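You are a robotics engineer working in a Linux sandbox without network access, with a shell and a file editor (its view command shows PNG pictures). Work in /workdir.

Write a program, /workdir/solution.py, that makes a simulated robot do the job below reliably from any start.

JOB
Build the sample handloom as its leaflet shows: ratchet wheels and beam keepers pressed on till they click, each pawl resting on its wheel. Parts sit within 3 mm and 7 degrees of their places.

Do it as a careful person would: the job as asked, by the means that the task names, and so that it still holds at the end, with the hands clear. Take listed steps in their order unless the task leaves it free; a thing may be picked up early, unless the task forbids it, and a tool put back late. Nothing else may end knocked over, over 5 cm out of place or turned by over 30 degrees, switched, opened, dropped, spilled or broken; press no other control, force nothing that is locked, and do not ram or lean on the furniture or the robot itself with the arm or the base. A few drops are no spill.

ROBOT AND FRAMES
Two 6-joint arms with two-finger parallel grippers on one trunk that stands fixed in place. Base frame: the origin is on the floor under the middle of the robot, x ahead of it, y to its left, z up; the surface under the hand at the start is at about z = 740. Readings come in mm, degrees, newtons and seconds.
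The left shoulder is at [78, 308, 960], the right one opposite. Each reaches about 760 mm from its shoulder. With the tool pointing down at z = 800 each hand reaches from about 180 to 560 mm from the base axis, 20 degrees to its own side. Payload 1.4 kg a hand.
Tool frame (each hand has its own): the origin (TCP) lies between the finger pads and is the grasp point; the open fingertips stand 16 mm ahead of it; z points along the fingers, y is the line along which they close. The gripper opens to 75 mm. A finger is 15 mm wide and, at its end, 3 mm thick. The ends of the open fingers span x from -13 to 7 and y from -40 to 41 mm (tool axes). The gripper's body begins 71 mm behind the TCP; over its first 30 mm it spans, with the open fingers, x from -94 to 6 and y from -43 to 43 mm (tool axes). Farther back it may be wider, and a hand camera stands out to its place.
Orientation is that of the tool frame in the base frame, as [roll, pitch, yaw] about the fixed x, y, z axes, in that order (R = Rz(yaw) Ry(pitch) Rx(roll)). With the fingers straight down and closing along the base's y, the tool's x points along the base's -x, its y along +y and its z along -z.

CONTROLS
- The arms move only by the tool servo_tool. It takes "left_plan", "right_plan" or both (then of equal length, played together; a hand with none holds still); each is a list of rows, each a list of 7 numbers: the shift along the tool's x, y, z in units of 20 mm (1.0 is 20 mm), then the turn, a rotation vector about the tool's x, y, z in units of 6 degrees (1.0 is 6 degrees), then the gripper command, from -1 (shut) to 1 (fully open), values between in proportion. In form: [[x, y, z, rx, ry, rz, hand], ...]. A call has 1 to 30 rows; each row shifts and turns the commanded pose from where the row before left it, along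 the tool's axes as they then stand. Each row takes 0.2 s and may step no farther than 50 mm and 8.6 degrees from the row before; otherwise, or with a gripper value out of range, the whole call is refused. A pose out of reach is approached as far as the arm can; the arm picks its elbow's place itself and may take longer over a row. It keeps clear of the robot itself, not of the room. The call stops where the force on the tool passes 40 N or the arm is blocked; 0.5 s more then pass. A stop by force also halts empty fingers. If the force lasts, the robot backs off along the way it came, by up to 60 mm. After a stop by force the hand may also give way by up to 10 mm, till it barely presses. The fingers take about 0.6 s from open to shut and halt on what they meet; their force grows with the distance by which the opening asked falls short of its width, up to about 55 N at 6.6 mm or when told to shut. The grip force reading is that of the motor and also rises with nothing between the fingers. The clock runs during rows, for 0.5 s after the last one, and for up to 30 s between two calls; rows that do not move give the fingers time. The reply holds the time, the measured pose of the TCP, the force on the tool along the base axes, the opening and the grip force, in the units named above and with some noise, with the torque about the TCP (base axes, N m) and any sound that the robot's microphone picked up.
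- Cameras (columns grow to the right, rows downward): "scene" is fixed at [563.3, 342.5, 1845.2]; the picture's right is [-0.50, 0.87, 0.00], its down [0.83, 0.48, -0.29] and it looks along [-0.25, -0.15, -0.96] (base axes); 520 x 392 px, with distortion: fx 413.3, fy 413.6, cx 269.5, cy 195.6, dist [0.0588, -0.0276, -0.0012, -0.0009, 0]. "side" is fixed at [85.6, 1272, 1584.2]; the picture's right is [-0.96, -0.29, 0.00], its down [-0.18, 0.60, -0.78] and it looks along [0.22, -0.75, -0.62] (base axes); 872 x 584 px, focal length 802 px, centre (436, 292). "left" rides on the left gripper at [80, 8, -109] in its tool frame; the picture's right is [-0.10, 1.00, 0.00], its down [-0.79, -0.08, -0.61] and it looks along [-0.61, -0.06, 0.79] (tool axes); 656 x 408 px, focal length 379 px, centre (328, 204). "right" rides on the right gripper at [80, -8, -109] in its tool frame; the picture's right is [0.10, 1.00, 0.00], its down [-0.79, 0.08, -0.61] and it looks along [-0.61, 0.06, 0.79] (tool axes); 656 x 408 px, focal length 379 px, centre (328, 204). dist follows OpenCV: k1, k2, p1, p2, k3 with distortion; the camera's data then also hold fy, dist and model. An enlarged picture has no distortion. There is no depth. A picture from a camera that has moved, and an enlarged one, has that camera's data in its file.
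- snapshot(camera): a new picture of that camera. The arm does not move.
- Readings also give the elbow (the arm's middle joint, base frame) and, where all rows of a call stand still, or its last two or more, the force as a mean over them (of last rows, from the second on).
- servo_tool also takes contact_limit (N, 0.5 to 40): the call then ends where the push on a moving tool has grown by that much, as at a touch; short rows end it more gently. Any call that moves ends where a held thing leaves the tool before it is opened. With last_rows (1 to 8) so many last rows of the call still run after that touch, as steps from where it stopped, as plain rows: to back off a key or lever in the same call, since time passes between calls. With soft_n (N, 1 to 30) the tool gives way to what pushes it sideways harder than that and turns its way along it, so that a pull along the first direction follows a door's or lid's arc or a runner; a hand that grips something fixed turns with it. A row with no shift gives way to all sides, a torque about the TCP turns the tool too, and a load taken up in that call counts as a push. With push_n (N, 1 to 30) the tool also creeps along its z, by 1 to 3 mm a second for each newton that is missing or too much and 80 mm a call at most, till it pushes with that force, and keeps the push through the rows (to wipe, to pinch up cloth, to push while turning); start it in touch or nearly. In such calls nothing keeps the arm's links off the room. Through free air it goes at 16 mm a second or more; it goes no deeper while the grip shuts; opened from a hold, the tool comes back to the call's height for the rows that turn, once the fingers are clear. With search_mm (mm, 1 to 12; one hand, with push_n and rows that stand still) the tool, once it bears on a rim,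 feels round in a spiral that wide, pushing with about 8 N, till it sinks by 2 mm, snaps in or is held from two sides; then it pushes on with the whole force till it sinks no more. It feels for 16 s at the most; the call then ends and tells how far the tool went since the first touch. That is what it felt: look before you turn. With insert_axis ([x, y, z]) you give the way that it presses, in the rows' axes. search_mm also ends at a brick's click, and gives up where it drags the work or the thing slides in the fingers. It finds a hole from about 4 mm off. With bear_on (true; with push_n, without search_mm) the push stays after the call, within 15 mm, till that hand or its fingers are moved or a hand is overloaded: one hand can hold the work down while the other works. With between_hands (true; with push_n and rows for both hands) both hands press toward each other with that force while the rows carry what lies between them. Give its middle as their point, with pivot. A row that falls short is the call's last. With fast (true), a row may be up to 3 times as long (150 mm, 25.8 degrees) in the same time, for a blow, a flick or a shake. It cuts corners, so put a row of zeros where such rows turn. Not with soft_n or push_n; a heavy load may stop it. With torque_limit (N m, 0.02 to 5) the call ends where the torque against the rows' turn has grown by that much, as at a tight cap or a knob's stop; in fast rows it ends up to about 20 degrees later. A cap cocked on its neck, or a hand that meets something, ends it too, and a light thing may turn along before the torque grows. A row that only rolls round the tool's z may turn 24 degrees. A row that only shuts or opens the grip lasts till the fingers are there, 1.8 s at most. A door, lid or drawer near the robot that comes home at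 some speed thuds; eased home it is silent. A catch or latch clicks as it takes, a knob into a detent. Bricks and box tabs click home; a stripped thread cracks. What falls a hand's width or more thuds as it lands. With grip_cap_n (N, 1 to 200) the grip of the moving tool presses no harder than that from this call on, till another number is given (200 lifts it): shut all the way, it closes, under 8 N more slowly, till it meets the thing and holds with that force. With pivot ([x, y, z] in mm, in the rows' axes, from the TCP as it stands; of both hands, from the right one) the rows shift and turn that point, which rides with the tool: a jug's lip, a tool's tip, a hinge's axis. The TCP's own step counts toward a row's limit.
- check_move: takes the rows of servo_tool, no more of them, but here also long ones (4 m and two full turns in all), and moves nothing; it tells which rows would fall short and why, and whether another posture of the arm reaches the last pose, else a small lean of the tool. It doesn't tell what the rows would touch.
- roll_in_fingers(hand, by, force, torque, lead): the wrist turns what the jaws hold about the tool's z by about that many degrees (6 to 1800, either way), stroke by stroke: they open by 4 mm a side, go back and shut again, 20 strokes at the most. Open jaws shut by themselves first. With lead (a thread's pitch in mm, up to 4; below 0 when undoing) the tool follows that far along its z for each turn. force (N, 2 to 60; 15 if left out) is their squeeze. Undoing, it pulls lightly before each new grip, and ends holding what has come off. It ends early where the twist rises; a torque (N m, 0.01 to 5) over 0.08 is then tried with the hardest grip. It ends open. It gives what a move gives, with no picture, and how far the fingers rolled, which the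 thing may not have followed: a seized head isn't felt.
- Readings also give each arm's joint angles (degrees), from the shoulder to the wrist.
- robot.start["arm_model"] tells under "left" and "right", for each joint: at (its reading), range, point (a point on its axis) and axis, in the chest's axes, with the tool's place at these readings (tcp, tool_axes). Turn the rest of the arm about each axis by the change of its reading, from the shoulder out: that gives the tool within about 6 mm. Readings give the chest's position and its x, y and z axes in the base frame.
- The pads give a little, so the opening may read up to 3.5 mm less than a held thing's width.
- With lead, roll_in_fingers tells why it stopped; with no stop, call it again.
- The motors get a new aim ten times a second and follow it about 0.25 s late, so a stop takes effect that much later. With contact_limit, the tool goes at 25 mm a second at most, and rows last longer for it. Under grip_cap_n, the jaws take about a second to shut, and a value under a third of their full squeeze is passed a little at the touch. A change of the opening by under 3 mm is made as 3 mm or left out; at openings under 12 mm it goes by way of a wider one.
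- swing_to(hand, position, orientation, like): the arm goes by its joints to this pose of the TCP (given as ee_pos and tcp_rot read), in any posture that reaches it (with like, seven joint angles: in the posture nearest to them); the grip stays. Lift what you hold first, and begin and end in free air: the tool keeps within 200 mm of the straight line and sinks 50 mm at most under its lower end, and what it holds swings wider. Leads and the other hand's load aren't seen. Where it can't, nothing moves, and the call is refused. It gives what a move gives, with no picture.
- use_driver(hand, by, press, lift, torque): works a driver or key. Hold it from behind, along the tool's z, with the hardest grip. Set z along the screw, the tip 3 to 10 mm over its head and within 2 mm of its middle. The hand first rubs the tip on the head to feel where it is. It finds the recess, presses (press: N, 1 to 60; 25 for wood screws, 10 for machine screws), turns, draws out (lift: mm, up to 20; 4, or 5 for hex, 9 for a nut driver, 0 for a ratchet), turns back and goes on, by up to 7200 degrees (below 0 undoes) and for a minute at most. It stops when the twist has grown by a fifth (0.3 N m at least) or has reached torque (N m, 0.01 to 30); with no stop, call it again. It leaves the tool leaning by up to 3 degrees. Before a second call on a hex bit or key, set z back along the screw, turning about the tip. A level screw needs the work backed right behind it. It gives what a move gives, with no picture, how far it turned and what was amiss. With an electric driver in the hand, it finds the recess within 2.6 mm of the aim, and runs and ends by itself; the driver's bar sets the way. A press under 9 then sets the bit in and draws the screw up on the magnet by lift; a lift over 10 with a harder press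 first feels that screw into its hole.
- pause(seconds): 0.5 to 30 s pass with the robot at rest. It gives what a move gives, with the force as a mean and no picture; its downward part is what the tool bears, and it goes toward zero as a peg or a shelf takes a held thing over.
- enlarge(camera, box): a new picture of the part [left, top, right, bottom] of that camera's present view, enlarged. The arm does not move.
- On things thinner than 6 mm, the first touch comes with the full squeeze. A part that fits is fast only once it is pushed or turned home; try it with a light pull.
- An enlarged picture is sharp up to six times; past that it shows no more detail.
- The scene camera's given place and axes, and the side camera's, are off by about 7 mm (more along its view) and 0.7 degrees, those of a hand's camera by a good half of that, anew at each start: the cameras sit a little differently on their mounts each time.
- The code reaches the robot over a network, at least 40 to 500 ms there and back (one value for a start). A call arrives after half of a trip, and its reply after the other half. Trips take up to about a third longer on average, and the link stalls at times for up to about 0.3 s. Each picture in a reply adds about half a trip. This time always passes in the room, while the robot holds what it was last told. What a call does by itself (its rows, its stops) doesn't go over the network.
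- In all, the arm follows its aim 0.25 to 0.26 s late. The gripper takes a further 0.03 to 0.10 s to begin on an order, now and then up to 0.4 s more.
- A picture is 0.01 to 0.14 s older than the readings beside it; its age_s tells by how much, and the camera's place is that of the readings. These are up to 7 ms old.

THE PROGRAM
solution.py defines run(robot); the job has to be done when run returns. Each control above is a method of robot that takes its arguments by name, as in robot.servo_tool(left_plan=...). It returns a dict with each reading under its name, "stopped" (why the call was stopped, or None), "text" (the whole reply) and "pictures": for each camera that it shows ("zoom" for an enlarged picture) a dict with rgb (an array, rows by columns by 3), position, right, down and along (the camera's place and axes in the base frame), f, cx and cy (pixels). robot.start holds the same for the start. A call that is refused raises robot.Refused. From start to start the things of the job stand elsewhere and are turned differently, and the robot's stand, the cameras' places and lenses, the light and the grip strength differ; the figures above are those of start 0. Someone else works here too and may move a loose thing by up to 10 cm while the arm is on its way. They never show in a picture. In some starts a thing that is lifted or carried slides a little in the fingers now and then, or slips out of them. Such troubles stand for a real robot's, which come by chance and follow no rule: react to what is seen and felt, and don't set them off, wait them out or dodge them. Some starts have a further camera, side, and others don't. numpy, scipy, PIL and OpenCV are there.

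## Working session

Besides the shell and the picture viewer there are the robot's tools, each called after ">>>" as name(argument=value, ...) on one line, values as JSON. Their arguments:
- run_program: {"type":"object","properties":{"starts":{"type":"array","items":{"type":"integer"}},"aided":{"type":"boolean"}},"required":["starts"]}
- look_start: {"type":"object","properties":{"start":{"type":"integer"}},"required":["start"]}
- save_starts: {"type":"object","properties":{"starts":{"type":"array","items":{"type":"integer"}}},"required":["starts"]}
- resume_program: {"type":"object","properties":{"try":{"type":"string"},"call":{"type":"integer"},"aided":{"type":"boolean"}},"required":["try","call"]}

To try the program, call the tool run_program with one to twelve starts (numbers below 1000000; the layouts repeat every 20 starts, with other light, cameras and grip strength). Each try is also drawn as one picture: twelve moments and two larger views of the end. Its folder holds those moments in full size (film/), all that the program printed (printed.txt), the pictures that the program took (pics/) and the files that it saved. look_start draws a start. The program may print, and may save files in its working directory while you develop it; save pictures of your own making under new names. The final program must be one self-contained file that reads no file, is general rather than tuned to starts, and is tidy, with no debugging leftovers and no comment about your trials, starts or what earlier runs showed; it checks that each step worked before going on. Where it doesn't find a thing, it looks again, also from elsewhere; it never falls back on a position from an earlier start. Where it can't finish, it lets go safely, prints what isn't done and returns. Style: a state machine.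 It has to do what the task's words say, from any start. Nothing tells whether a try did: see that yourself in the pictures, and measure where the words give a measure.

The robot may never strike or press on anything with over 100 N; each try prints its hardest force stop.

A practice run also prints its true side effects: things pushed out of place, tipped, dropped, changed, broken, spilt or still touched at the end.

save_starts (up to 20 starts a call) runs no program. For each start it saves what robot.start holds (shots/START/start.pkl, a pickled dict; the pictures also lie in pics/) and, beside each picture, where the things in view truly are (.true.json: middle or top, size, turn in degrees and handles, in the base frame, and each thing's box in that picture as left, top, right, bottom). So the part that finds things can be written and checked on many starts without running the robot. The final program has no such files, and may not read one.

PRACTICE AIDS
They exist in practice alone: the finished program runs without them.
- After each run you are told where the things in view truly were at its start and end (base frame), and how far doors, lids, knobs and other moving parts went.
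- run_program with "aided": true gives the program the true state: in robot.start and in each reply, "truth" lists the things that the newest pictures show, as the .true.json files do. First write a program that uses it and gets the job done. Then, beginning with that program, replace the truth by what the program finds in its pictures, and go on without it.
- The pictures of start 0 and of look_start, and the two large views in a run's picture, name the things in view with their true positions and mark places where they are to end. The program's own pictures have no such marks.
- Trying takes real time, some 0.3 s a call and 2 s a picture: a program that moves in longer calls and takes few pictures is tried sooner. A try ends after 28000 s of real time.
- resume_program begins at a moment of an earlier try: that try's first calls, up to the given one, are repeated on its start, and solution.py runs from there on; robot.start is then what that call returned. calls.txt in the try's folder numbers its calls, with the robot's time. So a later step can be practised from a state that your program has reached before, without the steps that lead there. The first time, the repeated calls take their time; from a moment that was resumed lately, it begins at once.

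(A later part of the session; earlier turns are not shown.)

```bash
cd /workdir && sed -n 1,420p src/h_build.py
```

```text
# ---------------------------------------------------------------- putting a part in

class Insertion:
    """Leads the part in an arm's hand to its seat. Places are told as U, V and the way left to go.

    The arm is too soft to hit a narrow guide at once. So the part lands leaning and a little aside, with its low
    edge over the opening, and is swept across under a light press till that edge meets the guide's wall."""

    LIGHT, FIRM, PUSH = 3.5, 8.0, 4.5
    HOVER, ASTRAY, SPRING, ATTEMPTS = 8.0, 8.0, 2.5, 8

    def __init__(self, world, arm, fitting, seat):
        self.world, self.arm, self.fitting, self.seat, self.part = world, arm, fitting, seat, arm.load
        self.nose = fitting.nose * fitting.way @ seat[:3, :3]
        self.guides = [t for t, T in world.built.items() if gaps(self.part.shape, t.shape, (inv(T) @ seat)[None])[0] < 1.5]
        self.signs, self.steep, self.leaning, self.shift = np.ones(2), 1.0, np.zeros(2, bool), np.zeros(3)

    @property
    def seated(self):
        return shifted(self.world.base.T @ self.seat, self.shift)

    @property
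    def frame(self):
        way = self.fitting.way
        return pose(apply(self.seated, self.nose), self.world.base.T[:3, :3] @ np.column_stack([X, np.cross(X, way), -way]))

    @property
    def spot(self):
        return -self.fitting.aside * self.signs * self.leaning

    def tool(self, across, left):
        """The tool's pose for the part at a place, with its present lean."""
        u, v = np.radians(self.fitting.slant * self.signs * self.leaning * self.steep)
        return self.frame @ pose((*across, left), rot((-v, u, 0))) @ inv(self.frame) @ self.seated @ inv(self.arm.grip)

    def where(self, tool=None):
        return apply(inv(self.frame) @ (self.arm.tool if tool is None else tool) @ self.arm.grip, self.nose)

    def compliance(self):
        axes = self.frame[:3, :3]
        return axes.T @ self.arm.compliance(apply(self.frame, self.where())) @ axes

    def lead(self, across, left):
        self.arm.slide(self.tool(across, left), step=2.5)

    def bear(self, press, push=(0, 0), across=None):
        """Presses the part along its way and pushes it across, in newtons."""
        at = self.where()
        across = np.clip(at[:2] if across is None else across, -self.ASTRAY - 2, self.ASTRAY + 2)
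        self.arm.bear(self.tool(across, max(at[2], -5)), [(apply(self.frame, at), self.frame[:3, :3] @ (*push, -press))])

    def leans(self):
        """The ways of leaning the part, as signs and steepness, the roomiest first."""
        fitting, mover, options = self.fitting, self.world.mover(self.arm), []
        self.leaning = np.ones(2, bool)
        for steep, *signs in itertools.product((1.0, 0.5), *[(-1, 1) if slant > 0 else (-1,) for slant in fitting.slant]):
            self.signs, self.steep = np.array(signs), steep
            qs = self.arm.joints(np.array([self.tool(self.spot * share, fitting.entry + 5) for share in (0, 1)]))
            if np.isfinite(strain(qs)).all():
                options.append(((strain(qs) + cramped(mover.room(qs, 8.0) + 3)).sum() - 7 * steep, signs, steep))
        if not options:
            raise Setback('there is no room to lean the part')
        return [(np.array(signs), steep) for cost, signs, steep in sorted(options) if cost <= min(options)[0] + 3]

    def measure(self):
        """Looks how the part and its guides stand to each other."""
        world, mouth = self.world, apply(self.frame, (0, 0, self.fitting.entry))
        fit = world.look(self.arm, starts=32, close=self.part, slack=2.5)
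        if fit.support[self.part] < 0.55 and not fit.hides(self.part):
            fit = world.look(self.arm, starts=96, close=self.part, slack=7.0)
        if max(fit.shares(self.part, 30).values(), default=1) < 0.5:
            raise Setback(f'the {self.part.name} is not in the fingers as it was')
        if fit.share([world.base, *world.built]) < 0.45:
            raise Setback('the loom is not where it was')
        shifts = [apply(t.T @ inv(world.base.T @ world.built[t]), mouth) - mouth for t in self.guides]
        self.shift = np.mean(shifts or [np.zeros(3)], 0)

    def hover(self):
        """Brings the part before its guide as the cameras see it."""
        self.leaning, left = np.ones(2, bool), self.fitting.entry + self.HOVER
        self.arm.settle(self.tool(self.spot, left + 3), 2.0)
        self.measure()
        self.arm.settle(self.tool(self.spot, left), 1.5)

    def descend(self, press, free=False):
        """Moves the part on till it stalls under a press, and tells how far it has to go.

        While it is free it is steered. Against a stop, that would drag it sideways, so there it is pressed."""
        fitting, at, aim = self.fitting, self.where(), self.where(self.arm.aimed)
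        start, least, across, left, stalls = at[2], at[2], aim[:2], aim[2], 0
        while at[2] > -3 and stalls < 2:
            self.leaning &= at[2] > fitting.levels - 4
            if free:
                across = self.spot + np.clip(across + 0.6 * (self.spot - at[:2]) - self.spot, -3, 3)
                left -= np.clip(min(abs(left - level) for level in (*fitting.rims, fitting.short)) / 2, 2.5, 12)
                self.lead(across, left)
                at = self.where()
                free = at[2] - left < (3 if at[2] < fitting.entry + 2 else 6)
            else:
                if at[2] < start - 5:
                    press = self.FIRM if at[2] < min(fitting.rims) - 4 else self.LIGHT
                self.bear(press)
                at = self.where()
                across, left, free = at[:2], at[2] - 0.5, at[2] < least - self.SPRING
                stalls = 0 if at[2] < least - 0.8 else stalls + 1
            least = min(least, at[2])
        return at[2]

    def land(self, rim, across):
        """Lifts the part off a rim, and sets it down again at a place."""
        at, aim = self.where(), across
        top = max(at[2], rim) + 4
        self.lead(at[:2], top)
        for left in top - 1.5 * np.arange(4):
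            self.lead(aim, left)
            aim = aim + np.clip(0.6 * (across - self.where()[:2]), -1.2, 1.2)

    def sweep(self, axis, sign, beyond):
        """Pushes the part across till it sinks or stays at least so far beyond its middle, and sets it upright."""
        way, softness, give = np.eye(2)[axis] * sign, self.compliance()[axis, axis], self.fitting.give[axis]
        start, trail = self.where(), [-np.inf] * 2
        for offset in np.arange(1, 16) * max(3.5, 0.5 * softness):
            self.bear(self.LIGHT, offset / softness * way, start[:2])
            at = self.where()
            trail.append(at[:2] @ way)
            stays = trail[-1] > beyond + give and trail[-1] - trail[-3] < 1.0
            hard = offset - (trail[-1] - start[:2] @ way) > self.PUSH * softness
            if at[2] < start[2] - 3.5 or stays or hard or trail[-1] > self.ASTRAY + give - 3:
                break
        self.bear(self.LIGHT + 1.5, 0.8 * way)
        self.leaning[axis] = False
        self.bear(self.LIGHT + 1.5, 0.8 * way)

    def sweeps(self, rim, axes):
        """Sweeps the part to and fro on a rim. After each sweep it yields how far the part has to go."""
        for k, ((sign, beyond), axis) in enumerate(itertools.product(((1, 0.5), (-1, -1), (1, 2.5)), axes)):
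            at, caught = self.where(), (np.arange(2) != axis) & (rim < max(self.fitting.rims))
            self.leaning[list(axes[axes.index(axis):])] = sign > 0 and at[2] > rim - 2.5
            across = np.where(caught, -0.5, 1) * self.spot
            if self.leaning[axis] and (at[axis] * self.signs[axis] > 2 if k else np.abs(at[:2] - across).max() > 3):
                self.land(rim, across)
                self.bear(self.LIGHT)
            self.sweep(axis, sign * self.signs[axis], beyond)
            yield self.descend(self.FIRM)

    def pecks(self, rim, axes):
        """Where a part cannot lean, it is set down again and again: in the middle, and a little to either side."""
        astray = abs(self.where()[axes[0]]) > 1.8
        for step in (0, 1.6, -3.2, 4.8, -6.4, 4.0, -1.6)[0 if astray else 1:]:
            self.shift = self.shift + step * self.frame[:3, axes[0]]
            self.land(rim, self.spot)
            yield self.descend(self.LIGHT, free=True)

    def attempt(self):
        """Lands the part and works it over each rim that stops it. Tells whether it got home."""
        fitting = self.fitting
        remedies = {rim: (self.sweeps if fitting.slant[axes[0]] else self.pecks)(rim, axes) for rim, axes in fitting.rims.items()}
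        self.hover()
        left = self.descend(self.LIGHT, free=True)
        while left > fitting.enough:
            rim = min(remedies, key=lambda level: abs(level - left))
            if left > rim + 9 or np.abs(self.where()[:2]).max() > 2 * self.ASTRAY:
                return False
            left = next(remedies[rim], np.inf)
        return (np.abs(self.where()[:2]) < self.ASTRAY + fitting.give).all()

    def back_off(self):
        self.bear(0)
        self.lead(self.where()[:2], self.fitting.entry + self.HOVER)

    def go_home(self):
        for self.signs, self.steep in itertools.islice(itertools.cycle(self.leans()), self.ATTEMPTS):
            if self.attempt():
                return True
            self.back_off()
        return False

    def ease(self):
        """Takes the strain off the arm, so that it does not spring when the fingers open."""
        self.leaning[:] = False
        self.bear(2, across=self.where()[:2] * (self.fitting.give == 0))


class Threading(Insertion):
    """Leads a wheel or a pawl onto its pin, till the inner finger meets the loom.

    The loom's frame rocks away by some mm under the lightest push, so only the cameras tell how far the part is on."""

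    ROCK, PUSH, SPRING = 7.0, 7.5, 4.5

    def bear(self, press, push=(0, 0), across=None):
        """The part is held to its line, since friction would carry the loose beam along with it."""
        super().bear(press, push, self.spot if across is None else across)

    def attempt(self):
        self.hover()
        self.shift = self.shift - self.ROCK * self.frame[:3, 2]
        self.descend(self.LIGHT, free=True)
        self.measure()
        at = self.where()
        if np.abs(at[:2]).max() > self.ASTRAY or at[2] < -self.ASTRAY:
            return False
        if at[2] > self.fitting.short:
            self.sweep(V, self.signs[V], 0.5)
        self.leaning[:] = False
        for press in (3, 4, 5, 6, 7):
            self.bear(press)
        self.measure()
        at = self.where()
        return -self.ASTRAY < at[2] < self.fitting.short and np.linalg.norm(at[:2]) < self.ASTRAY

    def ease(self):
        self.bear(0)


class Laying(Insertion):
    """Lays the shuttle or a keeper into its notches. Nothing guides it along V, so it is set right by sight."""

    def bear(self, press, push=(0, 0), across=None):
        super().bear(press, push, ((self.where() if across is None else across)[U], 0))

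    def pecks(self, rim, axes):
        """A part that stalls in its notch may have turned in the fingers, so it is looked at first."""
        self.bear(0)
        self.measure()
        yield self.descend(self.FIRM)
        yield from super().pecks(rim, axes)

    def attempt(self):
        """A part that sticks in its notch stays there, since it would pull the loom's side up with it."""
        if super().attempt():
            return True
        self.bear(0)
        at = self.where()
        self.lead(at[:2], at[2] + 4.5)
        return self.where()[2] < at[2] + 1.8 and at[2] < self.fitting.entry - 7

    def ease(self):
        self.leaning[:] = False
        self.bear(0)
        for _ in range(0 if self.arm.clicked else 3):
            self.arm.settle(self.tool((0, 0), 4), 1.5, tries=1)
            self.measure()
            self.arm.settle(self.tool((0, 0), 3.5), 1.0, tries=2)
            self.lead(self.where(self.arm.aimed)[:2], -1.0)
            if abs(self.where()[V]) < 1.6:
                break


class Press:
    """Presses a keeper home with the tips of the shut fingers. Points and turns are in the base's frame."""

    OPENING, MOST = 0.0, 27

    def __init__(self, world, seat):
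        self.world, self.foothold, options = world, self.aim_at(seat), []
        for self.arm, self.R in itertools.product(world.arms, self.stances()):
            tool = self.tool(self.foothold, self.OPENING)
            qs = self.arm.joints(np.array([shifted(tool, 8 * Z), tool @ pose(-Planner.BACK * Z)]))
            if np.isfinite(strain(qs)).all():
                aims = np.array([self.arm.strained(tool, self.pushes(tool, force)) for force in (0, self.MOST)])
                cost = strain(np.clip([*qs, aims[1]], LOWEST + 1, HIGHEST - 1)).mean() + np.abs(aims[1] - qs[0]).max() / 8
                options.append((cost + 8 * (1 + self.R[2, 2]), self.arm, self.R, qs, aims))
        options = [(cost + cramped(min(*Mover(arm, world.things, self.OPENING).room(qs, 8.0),
                                       *Mover.guard(arm, aims, self.OPENING) + 8), 2.0), arm, R)
                   for cost, arm, R, qs, aims in sorted(options, key=lambda option: option[0])[:60]]
        cost, self.arm, self.R = min(options, key=lambda option: option[0], default=(np.inf, None, None))
        if not np.isfinite(cost):
            raise Setback('there is no room to press the part home')

    @staticmethod
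    def aim_at(seat):
        return seat[:3, 3] + 13 * Z

    @staticmethod
    def stances():
        return [turn(Y, a) @ turn(X, b) @ turn(Z, yaw) @ DOWN
                for a in range(-40, 41, 20) for b in range(-40, 41, 20) for yaw in range(0, 360, 45)]

    def tip(self, opening):
        """The point of the tool that bears down."""
        return TIP - np.clip(60 * self.R[2] * (1, 1, 0), (-5.5, -2, 0), (5.5, 2, 0))

    def tool(self, point, opening):
        return self.world.base.T @ pose(point - self.R @ self.tip(opening), self.R)

    def pushes(self, tool, force):
        return [(apply(tool, self.tip(self.arm.opening)), -force * Z)]

    def where(self):
        return apply(inv(self.world.base.T) @ self.arm.tool, self.tip(self.arm.opening))

    def anchor(self):
        return np.r_[self.foothold[:2], self.where()[2]]

    def bear(self, force):
        tool = self.tool(self.anchor(), self.arm.opening)
        self.arm.bear(tool, self.pushes(tool, force))

    def land(self):
        arm, world = self.arm, self.world
        if not world.other(arm).watching:
            world.park(world.other(arm))
        arm.jaws(self.OPENING)
        world.reach(arm, self.tool(self.foothold, self.OPENING) @ pose(-30 * Z))
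        world.look(arm, starts=24)
        arm.settle(self.tool(self.foothold + 8 * Z, self.OPENING))
        arm.slide(self.tool(self.foothold - 3 * Z, self.OPENING), step=2.0)

    def step(self, force):
        """Presses with a force, and tells whether the fingers are still where they belong."""
        self.bear(force)
        return self.where()[2] > self.foothold[2] - 14

    def leave(self):
        self.arm.slide(self.arm.aimed @ pose(-Planner.BACK * Z), step=5.0)

    def run(self):
        """Presses ever harder till the part clicks, and tells whether it did."""
        self.land()
        self.arm.clicked = False
        for force in range(3, self.MOST + 1, 2):
            if not self.step(force) or self.arm.clicked:
                break
        for force in np.arange(force - 6, -6, -6).clip(0):
            self.bear(force)
        self.leave()
        return self.arm.clicked


class Clamp(Press):
    """Presses a wheel home: one fingertip leans on the beam's core, and the other one squeezes the wheel on.

    The beam lies loose, so it is that fingertip's friction that holds it against the push, and its load keeps the
    loom from sliding."""

    OPENING = 62.0

    @staticmethod
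    def aim_at(seat):
        return np.array([seat[0, 3], -65, 55.6])

    @staticmethod
    def stances():
        return [turn(Y, lean) @ turn(X, 11) @ turn(Z, yaw) @ DOWN for lean in range(-40, 41, 10) for yaw in (0, 180)]

    def tip(self, opening):
        return TIP + np.sign(self.R[1, 1]) * opening / 2 * Y

    def pushes(self, tool, force):
        inner = self.tip(self.arm.opening)
        return [(apply(tool, inner), -(force + 7) * Z), (apply(tool, inner * (1, -1, 1)), force * self.world.base.T[:3, 1])]

    def anchor(self):
        return np.r_[self.foothold[0], self.where()[1:]]

    def land(self):
        super().land()
        for opening in (54, 47, 42):
            self.bear(0)
            self.arm.jaws(opening)

    def step(self, force):
        self.bear(force)
        self.arm.jaws(0, squeeze=2 + 0.7 * force)
        return self.arm.opening > 24

    def leave(self):
        """Opened wide, the inner finger would push the beam out of the wheel again."""
        self.arm.jaws(self.arm.opening + 3, squeeze=3)
        super().leave()


def haul(world, goal):
    """Draws the base along the table to about a pose, by one of its ledges."""
    base, kind = world.base, kind_of('base')
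    things = [t for t in world.things if t is not base]
    costs = np.array([kind.costs + sum(working(arm, things, T @ kind.tools, kind.openings, Planner.LIFT * Z) for T in (base.T, goal))
                      for arm in world.arms])
    if not np.isfinite(costs.min()):
        raise Setback('there is no way to take hold of the base')
    side, k = np.unravel_index(costs.argmin(), costs.shape)
    arm, tool, opening = world.arms[side], kind.tools[k], kind.openings[k]
    world.reach(arm, base.T @ tool @ pose(-Planner.BACK * Z))
    world.look(arm, starts=24)
    if not arm.seize(base.T @ tool, opening, kind.widths[k]):
        raise Setback('the fingers missed the base')
    grip, way, pull = inv(arm.tool) @ base.T, unit(goal[:3, 3] - base.T[:3, 3]), 1
    for T in line(arm.tool, goal @ inv(grip), 10.0):
        for pull in range(pull, 11):
            arm.bear(T, [(T[:3, 3], pull * way + 1.5 * Z)])
            if (T[:3, 3] - arm.tool[:3, 3]) @ way < 4:
                break
    arm.relax()
    moved = arm.tool @ grip
    base.T = flat(*moved[:2, 3], base.T[2, 3], heading(moved))
    arm.let_go(opening)
    world.park(arm)
    for holder in world.holders:
        world.refit(holder)


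# ---------------------------------------------------------------- the job

class Builder:
    """The state machine: each state does one thing, checks it, and returns the next state or raises a Setback."""

    PATIENCE, HOPELESS, MARGIN = 8, 1000.0, 15 * X

    def __init__(self, robot):
        self.world, self.steps = World(robot), leaflet_steps()
        self.place, self.legs, self.holding, self.insertion = None, [], None, None
        self.setbacks, self.misses, self.rested, self.hauls, self.inspections = 0, [], None, 0, 0

    def run(self, state):
        while state:
            try:
                state = state()
            except (Setback, ValueError, self.world.robot.Refused) as setback:
                print(f'Setback: {setback}.')
```

```bash
cd /workdir && sed -n 420,740p src/h_build.py
```

```text
                print(f'Setback: {setback}.')
                self.setbacks += 1
                state = self.recover if self.setbacks <= self.PATIENCE else self.give_up
                if self.setbacks > self.PATIENCE + 2:
                    break
        undone = [place.kind for place in self.places if not place.done]
        print('Not done: ' + ', '.join(undone) + '.' if undone else 'The loom is built.')

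    @property
    def places(self):
        return [place for step in self.steps for place in step]

    @property
    def part(self):
        return self.place.part

    @property
    def held(self):
        """The leg by which the part is in a hand, if it is."""
        if self.holding and self.holding.arm.load:
            self.holding.tool = inv(self.holding.arm.grip)
            return self.holding
        return None

    def planner(self, leeway):
        world = self.world
        return Planner(world.arms, world.things, self.part, self.place, world.base.T, leeway, self.setbacks)

    def rise(self):
        for arm in self.world.arms:
            self.world.travel(arm, arm.raised)
            self.world.park(arm)
        return self.survey

    def survey(self):
        self.world.survey()
        return self.calibrate

    def calibrate(self):
        for arm in self.world.arms:
            self.world.calibrate(arm)
            self.world.park(arm)
        return self.lay_out

    def effort(self, base, whole=True):
        """What it would cost to build the loom with the base at a pose: the whole work, or just putting the parts in."""
        things, total = [Thing(t.name, t.shape, base if t.name == 'base' else t.T) for t in self.world.things], 0.0
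        loose = list(things)
        for place in itertools.takewhile(lambda _: whole or total < self.HOPELESS, self.places):
            part = loose.pop([t.name for t in loose].index(place.kind))
            planner = Planner(self.world.arms, things, part, place, base)
            total += min(planner.plan()[0] if whole else np.min(list(planner.last_costs.values())), self.HOPELESS)
            part.T = base @ place.home
        return total

    def lay_out(self):
        """The base is alike both ways round, so the pinned side goes where the hands work best."""
        base = self.world.base
        effort, base.T = min(((self.effort(T), T) for T in base.T @ kind_of('base').alike), key=lambda option: option[0])
        self.world.anchors[base] = base.T
        if not self.hauls:
            effort += self.effort(shifted(base.T, self.MARGIN), whole=False)
        return self.choose if effort < self.HOPELESS or self.hauls > 2 else self.draw_near

    def draw_near(self):
        """Moves the base to where the hands can work all round it. The trays tell how near the table surely reaches."""
        world, base, options = self.world, self.world.base, []
        trays = [t for t in world.holders if t is not base]
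        edge = min(apply(t.T, t.shape.corners)[:, 0].min() for t in trays)
        for nearer, turned in itertools.product(range(25, 151, 25), (-15, 0, 15)):
            goals = [shifted(base.T @ spun(Z, turned), (-nearer, aside, 0)) for aside in (0, 12, -12, 25, -25)]
            rooms = [Obstacles(trays).room([(base.shape, line(base.T, goal, 20.0))], 8.0).min() for goal in goals]
            goal = goals[np.argmax(rooms)]
            overhang = max(edge - apply(goal, base.shape.corners)[:, 0].min(), 0)
            if max(rooms) > 3 and overhang < 110:
                effort = min(self.effort(shifted(T, self.MARGIN), whole=False) for T in goal @ kind_of('base').alike)
                options.append((effort + overhang / 25 + nearer / 80 + abs(turned) / 15, goal))
        cost, goal = min(options, key=lambda option: option[0], default=(np.inf, None))
        if cost > self.HOPELESS:
            return self.choose
        self.hauls += 1
        haul(world, goal)
        return self.lay_out

    def choose(self):
        place = next((p for p in self.places if not p.done), None)
        if not place:
            return self.inspect
        self.place, self.setbacks, self.misses, self.rested = place, 0, [], None
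        place.part = next(t for t in self.world.named(place.kind) if t not in self.world.built)
        return self.plan

    def plan(self):
        held = self.held
        plans = (self.planner(leeway).plan(held)[1] for leeway in ((3.5,) if held else (1.8, 3.0)))
        self.legs = next(filter(None, plans), None)
        if not self.legs and held:
            return self.put_back
        if not self.legs:
            raise Setback(f'there is no way to bring the {self.part.name} to its place')
        if not held:
            return self.spot
        return {Leg.PLACE: self.carry, Leg.PASS: self.offer, Leg.PUT_DOWN: self.put_down}[self.legs[0].ending]

    def spot(self):
        """Brings the open hand before the part and looks where exactly that is. If it is hidden, the fingers will tell."""
        world, leg, part, offered = self.world, self.legs[0], self.part, self.held
        arm, before = leg.arm, leg.tool @ pose(-Planner.BACK * Z)
        if not offered:
            world.park(world.other(arm))
        arm.jaws(OPEN if world.mover(arm, OPEN).room([arm.joints(part.T @ before)])[0] > 5 else leg.opening)
        world.reach(arm, part.T @ before)
        for _ in range(3):
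            middle = apply(part.T, part.shape.middle)
            play = Freedom([part], middle, 2.5, 2) if offered else Freedom([part], middle, (2.5, 2.5, 0.3), (1, 1, 3))
            fit = world.look(arm, [part], [play], 24)
            if not fit.hides(part) and fit.support[part] < (0.45 if offered or self.setbacks else 0.6):
                self.misses.append(middle)
                raise Setback(f'the {part.name} is not where it was')
            if apart(arm.tool, part.T @ before)[0] < 4:
                return self.grasp
            arm.settle(part.T @ before, 2.0)
        raise Setback(f'the hand does not get to the {part.name}')

    def levering(self):
        """A keeper that is wedged in the gap would lift its tray. Tells the turn by which its head levers it out."""
        world, leg, part = self.world, self.legs[0], self.part
        tray, stem = world.named('fittings tray')[0], apply(part.T, (0, 0, -14))
        if part.name != 'keeper' or GAP.depth(apply(inv(tray.T), [stem]))[0] > 0:
            return pose()
        tips = np.array(mirrored(lambda s: twist(np.r_[ORIGIN, 0.5 * s * tray.T[:3, 1]], stem)))
        qs = leg.arm.joints(shifted(tips @ part.T @ leg.tool, 7 * Z))
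        rooms = Mover(leg.arm, [t for t in world.things if t is not part], leg.width).room(np.nan_to_num(qs), 8.0)
        costs = strain(qs) + cramped(rooms, 4.0)
        if not np.isfinite(costs.min()):
            raise Setback('there is no room to lever the keeper out')
        return tips[costs.argmin()]

    def grasp(self):
        leg, part, giving = self.legs[0], self.part, self.held
        arm, levering = leg.arm, self.levering()
        if not arm.seize(part.T @ leg.tool, leg.opening, leg.width):
            raise Setback(f'the fingers missed the {part.name}')
        if not giving:
            self.rested = Thing(part.name, part.shape, part.T, part.holder)
        self.holding, self.place.fast = leg, False
        arm.take(part, inv(leg.tool))
        if giving:
            giving.arm.let_go(giving.opening)
        else:
            arm.slide(levering @ arm.aimed, step=3.0)
            arm.slide(shifted(arm.aimed, Planner.LIFT * Z), step=8.0)
        arm.carry()
        return self.weigh

    def weigh(self):
        """Looks how the part sits in the fingers. If that can't be made out, it is put back."""
        arm = self.holding.arm
        for slack in (2.0, 4.0, 7.0):
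            fit = self.world.look(arm, starts=48, slack=slack)
            if fit.hides(self.part):
                self.world.travel(arm, arm.raised)
            elif fit.support[self.part] > 0.45:
                return self.plan
            arm.grip = arm.flush
        return self.put_back

    def put_back(self):
        self.legs = [self.held.until(self.rested.T, Leg.PUT_BACK)]
        return self.put_down

    def offer(self):
        leg = self.legs.pop(0)
        self.world.reach(leg.arm, leg.end @ leg.tool)
        self.world.look(leg.arm)
        return self.spot

    def put_down(self):
        world, leg, part = self.world, self.legs[0], self.part
        arm = leg.arm
        world.park(world.other(arm))
        world.reach(arm, shifted(leg.end, Planner.LIFT * Z) @ leg.tool)
        world.look(arm)
        arm.settle(shifted(leg.end, 24 * Z) @ inv(arm.grip))
        arm.set_down(36.0)
        arm.let_go(leg.opening)
        part.holder = world.holder_under(part)
        self.setbacks += 1
        if self.setbacks > self.PATIENCE:
            return self.finish
        return self.search if leg.ending == Leg.PUT_BACK else self.plan

    def carry(self):
        world, arm = self.world, self.legs[0].arm
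        fitting, end = self.place.fitting, self.legs[0].end
        manner = {'wheel': Threading, 'pawl': Threading, 'keeper': Laying, 'shuttle': Laying}.get(self.part.name, Insertion)
        insertion = manner(world, arm, fitting, inv(world.base.T) @ end)
        world.park(world.other(arm))
        world.reach(arm, insertion.tool((0, 0), fitting.entry + Planner.STAND_OFF))
        world.look(arm, starts=24)
        sought = [self.part, Thing(self.part.name, self.part.shape, end), *(insertion.guides or [world.base])]
        world.watch(world.other(arm), apply(insertion.frame, (0, 0, fitting.entry)), sought, (arm.tool @ arm.mount)[:3, 3])
        self.insertion = insertion
        return self.insert

    def insert(self):
        insertion = self.insertion
        insertion.arm.clicked = False
        if not insertion.go_home():
            self.holding.fits = False
            raise Setback(f'the {self.part.name} does not go in with this grip')
        insertion.ease()
        return self.release

    def release(self):
        leg, seat, self.insertion = self.legs.pop(0), self.insertion.seat, None
        self.world.build_in(self.part, self.place.settling @ seat)
        leg.arm.let_go(leg.opening)
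        self.place.fast, self.place.pressed = leg.arm.clicked or not self.place.fitting.clicks, False
        return self.check if self.place.fast else self.press

    def press(self):
        manner = Clamp if self.part.name == 'wheel' else Press
        self.place.pressed = True
        self.place.fast = any(manner(self.world, self.world.built[self.part]).run() for _ in range(2))
        if not self.place.fast:
            raise Setback(f'the {self.part.name} does not click')
        return self.check

    def sits(self, place, arm):
        """Looks, and if in doubt from elsewhere again, whether a part sits in its place.

        A part that has clicked home may lie hidden under others."""
        world, part = self.world, place.part
        for again in (False, True):
            if again:
                arm = world.show(apply(world.base.T, place.home[:3, 3]), part) or arm
            play = Freedom([part], part.T[:3, 3], 1.5 + 0.015 * (part.shape.high - part.shape.low), 2, part.T[:3, :3])
            fit = world.look(arm, [part], [play], 32, close=part)
            if fit.support[part] > 0.5 and not fit.hides(part) and place.holds(inv(world.base.T) @ part.T):
                return True
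        return fit.hides(part) and place.fitting.clicks

    def check(self):
        arm = min(self.world.arms, key=lambda arm: apart(arm.tool, self.part.T)[0])
        if not self.sits(self.place, arm):
            raise Setback(f'the {self.part.name} is not in its place')
        self.place.done = True
        return self.choose

    def inspect(self):
        """Looks whether the parts that sit loosest are still in their places."""
        self.inspections += 1
        for self.place in self.steps[-2] + self.steps[-1]:
            if not self.sits(self.place, self.world.nearest(self.world.base.T[:3, 3])):
                self.place.done, self.setbacks, self.misses, self.rested = False, 0, [], None
                return self.search if self.inspections < 4 else self.finish
        return self.finish

    def withdraw(self, arm):
        """Takes the strain off an arm, and draws it and its load back from whatever they touch."""
        arm.relax()
        if not arm.load and arm.opening > arm.asked + 3:
            arm.jaws(arm.opening + 8)
        for _ in range(2):
            if self.world.mover(arm).room([arm.q])[0] < 6:
                out = self.insertion.frame[:3, 2] if self.insertion else Z
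                with contextlib.suppress(Setback):
                    arm.slide(shifted(arm.aimed, 40 * (out if arm.load else -arm.tool[:3, 2])), step=8.0)

    def recover(self):
        """Frees both hands after a setback, and takes the job up again from what is found."""
        for arm in sorted(self.world.arms, key=lambda arm: bool(arm.load)):
            self.withdraw(arm)
        self.insertion = None
        if not self.place:
            return self.rise
        if not self.held:
            return self.search
        for holder in self.world.holders:
            self.world.refit(holder)
        return self.weigh

    def search(self):
        """Finds the trays, the base and the part anew."""
        world, part = self.world, self.part
        world.built.pop(part, None)
        if self.rested and apart(part.T, self.rested.T)[0] < Planner.LIFT + 30:
            part.T, part.holder = self.rested.T, self.rested.holder
        for arm in world.arms:
            world.park(arm)
        for holder in world.holders:
            world.refit(holder)
        self.rested = None
        if not Search(world, part, self.misses).run():
            raise Setback(f'the {part.name} is not to be found')
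        part.holder, seat = world.holder_under(part), inv(world.base.T) @ part.T
        if not self.place.holds(seat) or self.place.pressed and not self.place.fast:
            return self.plan
        world.build_in(part, min(self.place.home @ kind_of(part.name).alike, key=lambda T: apart(T, seat)[1]))
        return self.press if self.place.fitting.clicks and not self.place.fast else self.check

    def give_up(self):
        for arm in self.world.arms:
            self.withdraw(arm)
        if not self.held:
            return self.finish
        _, self.legs = min(self.planner(3.5).freeing([(0, self.held)], np.inf), key=lambda plan: plan[0], default=(0, []))
        return self.put_down if self.legs else self.finish

    def finish(self):
        for arm in self.world.arms:
            self.world.park(arm)
        return None


def run(robot):
    builder = Builder(robot)
    builder.run(builder.rise)
```

```bash
cd /workdir && cat src/d_arm.py src/e_plan.py
```

```text
# ---------------------------------------------------------------- the arms

OPEN = 75.0
TIP = np.array([0, 0, 16.0])
WRIST = np.array([-44, 0, -166.3])
DOWN = np.diag([-1.0, 1, -1])
UPPER_ARM, FOREARM, WRIST_DROP = np.array([0, 0, 264.0]), np.array([-60, 0, 245.0]), np.array([0, 0, 74.0])
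STIFFNESS = np.array([80, 80, 80, 12, 10, 10]) * 1000.0
LOWEST, HIGHEST = np.array([-120, -85, 22, -87, -85, -116]), np.array([120, 115, 170, 87, 85, 116])


def finger_shape(s):
    """In the tool's axes, with the pad on the plane y = 0."""
    def cut(back, thick):
        return [(x, s * y, 15.8 - back) for x in (6.1, -5.5 - 0.84 * back) for y in (0.04 * back - 0.4, thick)]
    cuts = [cut(0, 2.3), cut(28, 7.0), cut(52, 17.1), cut(72, 25.6)]
    lines = [(cuts[0][0], cuts[0][1]), (cuts[0][1], cuts[1][1]), (cuts[1][1], cuts[2][1]), (cut(8, 0)[2], cuts[2][2])]
    solids = [Solid(a + b, GREY, seen=False) for a, b in ((cuts[0], cuts[1]), (cuts[1], cuts[3]))]
    return Shape(solids + [box((-94, 6), (0, s * 26), (-71, -54), GREY, seen=False)],
                 lines=lines, spacing=1.5, fringe=1.0)


def robot_shape(solids, berth=8.0):
    return Shape(solids, fringe=4.0, berth=berth, spacing=6)


FINGERS = mirrored(finger_shape)
PALM = robot_shape([box((-94, 6), (-43, 43), (-86, -60), ANY)], berth=3.0)
HAND = robot_shape([rod((-44, 0, 0), Z, (-200, -86), 30, ANY), box((-100, -70), (-22, 22), (-125, -86), ANY),
                    box((-14, 75), (-12, 12), (-131, -116), ANY), box((70, 106), (-22, 22), (-140, -103), ANY)], berth=6.0)
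LINKS = [robot_shape([rod(ORIGIN, Z, (0, 295), 36, ANY)]),
         robot_shape([rod((-45, 0, 0), Z, (-30, 275), 44, ANY)]),
         robot_shape([box((-35, 35), (-40, 40), (-45, 32), ANY), rod((0, 0, -74), X, (20, 100), 34, ANY)])]
TRUNK = Shape([box((-70, 160), (-440, 440), (810, 860), ANY)], spacing=8, berth=5.0)
SHOULDERS = robot_shape([rod((-15, 0, 0), Z, (860, 1500), 30, ANY)]
                        + mirrored(lambda s: rod((65, s * 300, 0), Z, (860, 1000), 55, ANY)))


def frames(q):
    """For rows of joint angles: the poses of upper arm, forearm, wrist and tool, from the arm's foot."""
    T = np.tile(np.eye(4), (4, len(q), 1, 1))
    swing = turns(Z, q[:, 0])
    R = [swing @ turns(Y, pitch) for pitch in (q[:, 1], q[:, 1:3].sum(1), q[:, 1:4].sum(1) - 180)]
    T[:, :, :3, :3] = R + [R[2] @ turns(X, q[:, 4]) @ turns(Z, q[:, 5]) @ DOWN]
    T[0, :, :3, 3] = swing @ (20 * X)
    for k, reach in enumerate((R[0] @ UPPER_ARM, R[1] @ FOREARM, -R[2] @ WRIST_DROP - T[3, :, :3, :3] @ WRIST)):
        T[k + 1, :, :3, 3] = T[k, :, :3, 3] + reach
    return T


def angles(T, spare=0.0):
    """Joint angles for a stack of tool poses given from the arm's foot; nan where over spare mm out of reach."""
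    wrist = T[:, :3, 3] + T[:, :3, :3] @ WRIST
    swing = np.degrees(np.arctan2(wrist[:, 1], wrist[:, 0]))
    R = turns(Z, -swing) @ T[:, :3, :3] @ DOWN
    pitch, roll, spin = np.arctan2(R[:, 0, 2], R[:, 2, 2]), np.arcsin(-R[:, 1, 2].clip(-1, 1)), np.arctan2(*R[:, 1, :2].T)
    out = np.hypot(wrist[:, 0], wrist[:, 1]) - 20 + WRIST_DROP[2] * np.sin(pitch)
    up = wrist[:, 2] + WRIST_DROP[2] * np.cos(pitch)
    a, b, span = UPPER_ARM[2], np.linalg.norm(FOREARM), np.hypot(out, up)
    cosine = np.clip((span ** 2 - a * a - b * b) / (2 * a * b), -1, 0.992 if spare else 1)
    bend = np.where(span < a + b + spare, np.arccos(cosine), np.nan)
    shoulder = np.arctan2(out, up) - np.arctan2(b * np.sin(bend), a + b * np.cos(bend))
    elbow = bend + math.atan2(-FOREARM[0], FOREARM[2])
    return np.column_stack([swing, np.degrees([shoulder, elbow, pitch + math.pi - shoulder - elbow, roll, spin]).T])


def strain(q):
    """Grows as joints near their stops; inf beyond them."""
    room = np.nan_to_num(np.minimum(q - LOWEST, HIGHEST - q), nan=-1)
    return np.where(room.min(-1) > 0, (np.maximum(1 - room / 22, 0) ** 2).sum(-1) * 4, np.inf)


def hand_pieces(tools, opening):
    """The two fingers, the palm and the rest of a hand, each with its poses for a stack of tool poses."""
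    half = tools[:, :3, 1] * np.reshape(opening, (-1, 1)) / 2
    return [(FINGERS[0], shifted(tools, -half)), (FINGERS[1], shifted(tools, half)), (PALM, tools), (HAND, tools)]


def camera_pose(picture):
    u, _, vt = np.linalg.svd(np.array([picture['right'], picture['down'], picture['along']]).T)
    return pose(picture['position'], u @ vt)


class Arm:
    """One arm. All poses are true ones: the readings are put right by what its camera has seen."""

    # Sigmas of the joints' offsets in degrees, and of the foot's shift in mm and its lean in degrees.
    DOUBT = np.array([1.5, 1.5, 1.5, 3, 3, 3, 10, 10, 6, 0.4, 0.4])

    def __init__(self, robot, name):
        self.robot, self.name, self.side = robot, name, 1 if name == 'left' else -1
        self.nominal, self.parked = pose((60, self.side * 300, 960)), np.array([self.side * 95.0, -15, 105, 60, 0, 0])
        self.forget()
        self.load, self.grip, self.flush, self.width = None, None, None, 0.0
        self.asked, self.squeeze = OPEN, 200
        self.clicked = self.watching = False
        self.read(robot.start)
        self.aim = self.q
        self.mount = self.nominal_mount = inv(self.tool) @ camera_pose(robot.start['pictures'][name])

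    def forget(self):
        self.errors, self.spread = np.zeros(11), np.diag(self.DOUBT ** 2)
        self.sightings, self.local = [], np.eye(4)

    def read(self, reply):
        self.reply = reply
        R = Rotation.from_euler('xyz', reply[self.name + '_tcp_rot'], degrees=True).as_matrix()
        self.q = angles((inv(self.nominal) @ pose(reply[self.name + '_ee_pos'], R))[None], np.inf)[0]
        self.opening = reply[self.name + '_opening']
        self.force = np.array(reply[self.name + '_contact_force'])
        heard = str(reply.get('heard'))
        self.clicked = (self.clicked or 'snap' in heard or 'click' in heard) and 'pop' not in heard
        self.carry()

    def carry(self):
        if self.load:
            self.load.T = self.tool @ self.grip

    def foot(self, errors):
        return self.nominal @ pose(errors[6:9], rot(np.radians([errors[9], errors[10], 0])))

    def links(self, q):
        return self.local @ self.foot(self.errors) @ frames(np.atleast_2d(q) + self.errors[:6])

    def joints(self, T, spare=0.0):
        """The readings at which the tool stands at a pose, or at each of a stack of poses."""
        q = angles((inv(self.local @ self.foot(self.errors)) @ T).reshape(-1, 4, 4), spare) - self.errors[:6]
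        return q.reshape(T.shape[:-2] + (6,))

    @property
    def tool(self):
        return self.links(self.q)[3, 0]

    @property
    def aimed(self):
        return self.links(self.aim)[3, 0]

    @property
    def raised(self):
        """The readings with the hand drawn up from where it is."""
        return np.r_[self.q[0], self.parked[1:5], self.q[5]]

    def pieces(self, q, opening):
        """The arm's shapes, each with its poses for the rows of q: the hand's first, the upper arm last."""
        links = self.links(q)
        return hand_pieces(links[3], opening) + list(zip(LINKS, links))[::-1]

    def body(self, q=None, opening=None):
        pieces = self.pieces(self.q if q is None else q, self.opening if opening is None else opening)
        return [Thing(self.name + ' arm', shape, T[0]) for shape, T in pieces]

    def camera(self, q, errors):
        return self.foot(errors) @ frames(q[None] + errors[:6])[3, 0] @ self.mount

    def camera_doubt(self):
        """A root of the covariance of where the camera is, as a twist about the TCP."""
        here, pivot = inv(self.camera(self.q, self.errors)), self.tool[:3, 3]
        J = np.array([untwist(self.camera(self.q, self.errors + 0.1 * e) @ here, pivot) * 10 for e in np.eye(11)]).T
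        return np.linalg.cholesky(J @ self.spread @ J.T + np.diag(np.r_[[1.5] * 3, [0.005] * 3] ** 2))

    @property
    def unfamiliar(self):
        """Whether the arm stands free in a posture unlike those that its errors were found in."""
        return all(np.abs(q - self.q).max() > 22 for q, *_ in self.sightings) and apart(self.tool, self.aimed)[0] < 4

    def learn(self, seen, covariance):
        """Takes in one more true pose of the camera, and solves for the arm's errors anew."""
        noise = covariance + np.diag(np.r_[[0.8] * 3, [0.003] * 3] ** 2)
        self.sightings.append((self.q, seen, self.tool[:3, 3], np.linalg.inv(np.linalg.cholesky(noise))))

        def misses(errors):
            return np.concatenate([weight @ untwist(T @ inv(self.camera(q, errors)), pivot)
                                   for q, T, pivot, weight in self.sightings] + [errors / self.DOUBT])
        best = least_squares(misses, self.errors, loss='soft_l1', f_scale=2.0, max_nfev=20)
        self.errors, self.spread = best.x, np.linalg.inv(best.jac.T @ best.jac)

    def play(self, qs, pressing=False):
        """Runs through rows of joint angles. An arm that presses on something may well be blocked by it."""
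        poses = frames(np.vstack([self.aim, qs]))[3]
        steps = np.linalg.inv(poses[:-1]) @ poses[1:]
        rows = np.column_stack([steps[:, :3, 3] / 20, np.degrees(rotvec(steps)) / 6,
                                np.full(len(steps), 2 * self.asked / OPEN - 1)])
        for first in range(0, len(rows), 30):
            plan = {self.name + '_plan': rows[first:first + 30].tolist()}
            self.read(self.robot.servo_tool(**plan, grip_cap_n=self.squeeze))
            if self.reply['stopped']:
                self.aim = self.q
                if pressing and 'blocked' in self.reply['stopped']:
                    return
                raise Setback(f'the {self.name} arm was stopped: {self.reply["stopped"]}')
        self.aim = qs[-1]

    def towards(self, T):
        """The readings for a pose or a stack of poses, or for as near to them as the stretched arm gets."""
        q = self.joints(T, 15.0)
        if not np.isfinite(q).all():
            raise Setback('the way is out of reach')
        return q

    def slide(self, goal, step=12.0):
        """Moves the aim straight to goal; against something that holds it, the tool stays behind and presses."""
        self.play(self.towards(line(self.aimed, goal, step)))

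    def settle(self, goal, within=1.0, tries=4):
        """In free air: goes straight to goal, and trims away what the joints' friction leaves."""
        self.slide(goal)
        for _ in range(tries):
            distance, turned = apart(self.tool, goal)
            if distance < within and turned < 0.5 * within:
                break
            self.aim = self.towards(between(goal, self.tool, 0.7))
            self.slide(goal)

    def levers(self, point, q):
        """How a point that rides with the tool moves, in mm for a radian of each joint."""
        tools = self.links(np.vstack([q, q + np.eye(6)]))[3]
        return np.degrees(apply(tools[1:], apply(inv(tools[0]), [point]))[:, 0] - point)

    def compliance(self, point):
        """How far such a point gives way, in mm for each newton."""
        levers = self.levers(point, self.q)
        return levers.T / STIFFNESS @ levers

    def strained(self, tool, pushes):
        """The aim with which the soft joints, held at the pose tool, push with some forces, each at its point."""
        q = self.towards(tool)
        return q + sum(np.degrees(self.levers(point, q) @ force / STIFFNESS) for point, force in pushes)

    def bear(self, tool, pushes):
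        goal = np.clip(self.strained(tool, pushes), LOWEST, HIGHEST)
        distance, turned = apart(self.aimed, self.links(goal)[3, 0])
        rows = max(distance / 4, turned / 2, np.abs(goal - self.aim).max() / 2.5)
        self.play(np.linspace(self.aim, goal, 2 + int(rows))[1:], pressing=True)

    def jaws(self, opening, squeeze=200):
        self.asked, self.squeeze = float(np.clip(opening, 0, OPEN)), squeeze
        self.play(np.tile(self.aim, (3 if squeeze == 200 else 6, 1)))

    def relax(self):
        """Takes the aim back to where the tool is, and forgets a load that is no longer between the fingers."""
        self.bear(self.tool, [])
        self.jaws(self.asked, self.squeeze)
        if self.opening < self.width - 4:
            self.load = None

    def seize(self, goal, opening, width):
        """Brings the fingers to a pose and shuts them. Tells whether they met something of that width."""
        self.jaws(opening)
        self.settle(goal @ pose(-18 * Z), 1.5)
        self.settle(goal)
        self.jaws(0)
        return -5 < self.opening - width < 2.5

    def take(self, part, grip):
        self.load, self.grip, self.flush, self.width, part.holder = part, grip, grip, self.opening, None

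    def set_down(self, most):
        """Lowers the load by up to so many mm, till it rests on something."""
        lag = self.tool[2, 3] - self.aimed[2, 3]
        for _ in np.arange(0, most, 4.0):
            self.slide(shifted(self.aimed, -4 * Z))
            if self.tool[2, 3] - self.aimed[2, 3] > lag + 5.5:
                break
        self.slide(shifted(self.tool, -2 * Z), step=5.0)

    def let_go(self, opening):
        """Opens the fingers and draws them back."""
        self.load = None
        self.jaws(opening)
        self.slide(self.aimed @ pose(-45 * Z), step=8.0)
# ---------------------------------------------------------------- planning

class Setback(Exception):
    """A step did not work out; the text says how."""


def sunk(shape, points):
    """For each set of points in a shape's frame: how far the nearest lies outside it, if that is near."""
    outside = np.maximum(shape.low - points, points - shape.high).max(-1)
    least = np.maximum(outside.min(1), Obstacles.NEAR)
    i, j = np.nonzero(outside < Obstacles.NEAR)
    if len(i):
        np.minimum.at(least, i, shape.depth(points[i, j]))
    return least


def gaps(shape, other, poses):
    """The room between two shapes, for each pose of the first in the frame of the other."""
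    return np.minimum(sunk(other, apply(poses, shape.probes)), sunk(shape, apply(np.linalg.inv(poses), other.probes)))


class Obstacles:
    """Things that stand still while something moves."""

    NEAR = 32.0

    def __init__(self, things):
        self.shapes = [t.shape for t in things]
        self.into = np.array([inv(t.T) for t in things])
        self.middles = np.array([apply(t.T, t.shape.middle) for t in things])
        self.lows, self.highs, self.reaches, self.berths = (
            np.array([getattr(s, a) for s in self.shapes]) for a in ('low', 'high', 'reach', 'berth'))

    def room(self, pieces, most=16.0):
        """For each row of the pieces' poses: the least room, less the berths, and at most most."""
        room = np.full(len(pieces[0][1]), most)
        for shape, poses in pieces:
            corners = apply(poses, list(itertools.product(*zip(shape.low, shape.high))))
            local = apply(self.into, corners.reshape(-1, 3)).reshape(len(self.shapes), -1, 8, 3)
            theirs = apply(np.linalg.inv(poses), self.middles)
            far = np.maximum(np.maximum(self.lows[:, None] - local.max(2), local.min(2) - self.highs[:, None]).max(-1),
                             (np.maximum(shape.low - theirs, theirs - shape.high).max(-1) - self.reaches).T)
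            berths = self.berths + shape.berth
            for k in np.argsort(far.min(1)):
                rows = np.flatnonzero(far[k] - berths[k] < np.where(room > -3, room, -np.inf))
                if len(rows):
                    room[rows] = np.minimum(room[rows], gaps(shape, self.shapes[k], self.into[k] @ poses[rows]) - berths[k])
        return room


class Mover:
    """An arm with its opening and its load, among obstacles. The robot itself guards its trunk by the readings."""

    GUARDED = Obstacles([Thing('trunk', TRUNK, pose())])

    def __init__(self, arm, things, opening, load=None, grip=None):
        self.arm, self.opening, self.load, self.grip = arm, opening, load, grip
        self.obstacles = Obstacles([t for t in things if t is not load])

    @classmethod
    def guard(cls, arm, qs, opening, most=16.0):
        return cls.GUARDED.room(hand_pieces(arm.nominal @ frames(np.asarray(qs))[3], opening), most + 3) - 3

    def room(self, qs, most=16.0):
        pieces = self.arm.pieces(qs, self.opening)
        loaded = [(self.load.shape, pieces[2][1] @ self.grip)] if self.load else []
        room = np.minimum(self.obstacles.room(pieces[:-2] + loaded, most), self.guard(self.arm, qs, self.opening, most))
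        return np.minimum(room, self.obstacles.room([(s, T @ pose(90 * Z)) for s, T in pieces[-2:-1]], most))

    def steps(self, a, b, step, degrees):
        """Rows from a to b by the joints, without a."""
        fine = np.linspace(a, b, 9)
        tools = frames(fine)[3]
        way = np.linalg.norm(np.diff(tools[:, :3, 3], axis=0), axis=1).max()
        turned = max(angle(A.T @ B) for A, B in zip(tools[:-1, :3, :3], tools[1:, :3, :3]))
        return np.linspace(a, b, 1 + max(1, math.ceil(8 * max(way / step, turned / degrees))))[1:]

    def route(self, start, goal, margin):
        """Corners of a way between two sets of joint angles that leaves a margin in mm, if one is found."""
        ends = self.room([start, goal])

        def free(a, b):
            qs = self.steps(a, b, 1.5 * margin + 2, 5)
            away = np.minimum(*(np.abs(qs - end).max(1) + 2 * room for end, room in zip((start, goal), ends)))
            needed = np.minimum(away / 2 - 1.5, margin)
            return all((self.room(qs[part], margin + 0.5) > needed[part]).all()
                       for part in (slice(len(qs) // 2, None, 5), slice(None)))

        if free(start, goal):
            return [start, goal]
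        rng, trees = np.random.default_rng(1), ([[start]], [[goal]])
        for turn_number in range(250):
            grown, other = trees[turn_number % 2], trees[1 - turn_number % 2]
            branch = grown[rng.integers(len(grown)) if turn_number > 12 else 0]
            q = branch[-1] + rng.uniform(0, 0.5) * (other[0][0] - branch[-1]) + rng.normal(size=6) * min(2 + turn_number / 3, 20)
            q = q + rng.uniform(0, 1) * np.array([0, -26, -6, 14, 0, 0])
            if turn_number < 4:
                q = self.arm.joints(shifted(self.arm.links(branch[-1])[3, 0], (120, 60)[turn_number // 2] * Z))
            q = np.clip(np.where(np.isfinite(q), q, branch[-1]), LOWEST, HIGHEST)
            if self.room([q])[0] > 0.7 * margin and free(branch[-1], q):
                grown.append(branch + [q])
                nearest = min(other, key=lambda b: np.abs(b[-1] - q).sum())
                if free(q, nearest[-1]):
                    corners = grown[-1] + nearest[::-1]
                    return self.straightened(corners if corners[0] is start else corners[::-1], free)
        return None

    @staticmethod
    def straightened(corners, free):
        kept, at = corners[:1], 0
        while at < len(corners) - 1:
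            at = next(k for k in range(len(corners) - 1, at, -1) if k == at + 1 or free(corners[at], corners[k]))
            kept.append(corners[at])
        return kept

    def rows(self, start, goal):
        corners = self.route(start, goal, 11.0) or self.route(start, goal, 5.0)
        if not corners:
            raise Setback('there is no free way for the arm')
        pace = (30, 6) if self.load else (42, 7.5)
        return np.vstack([self.steps(a, b, *pace) for a, b in zip(corners, corners[1:])])
```

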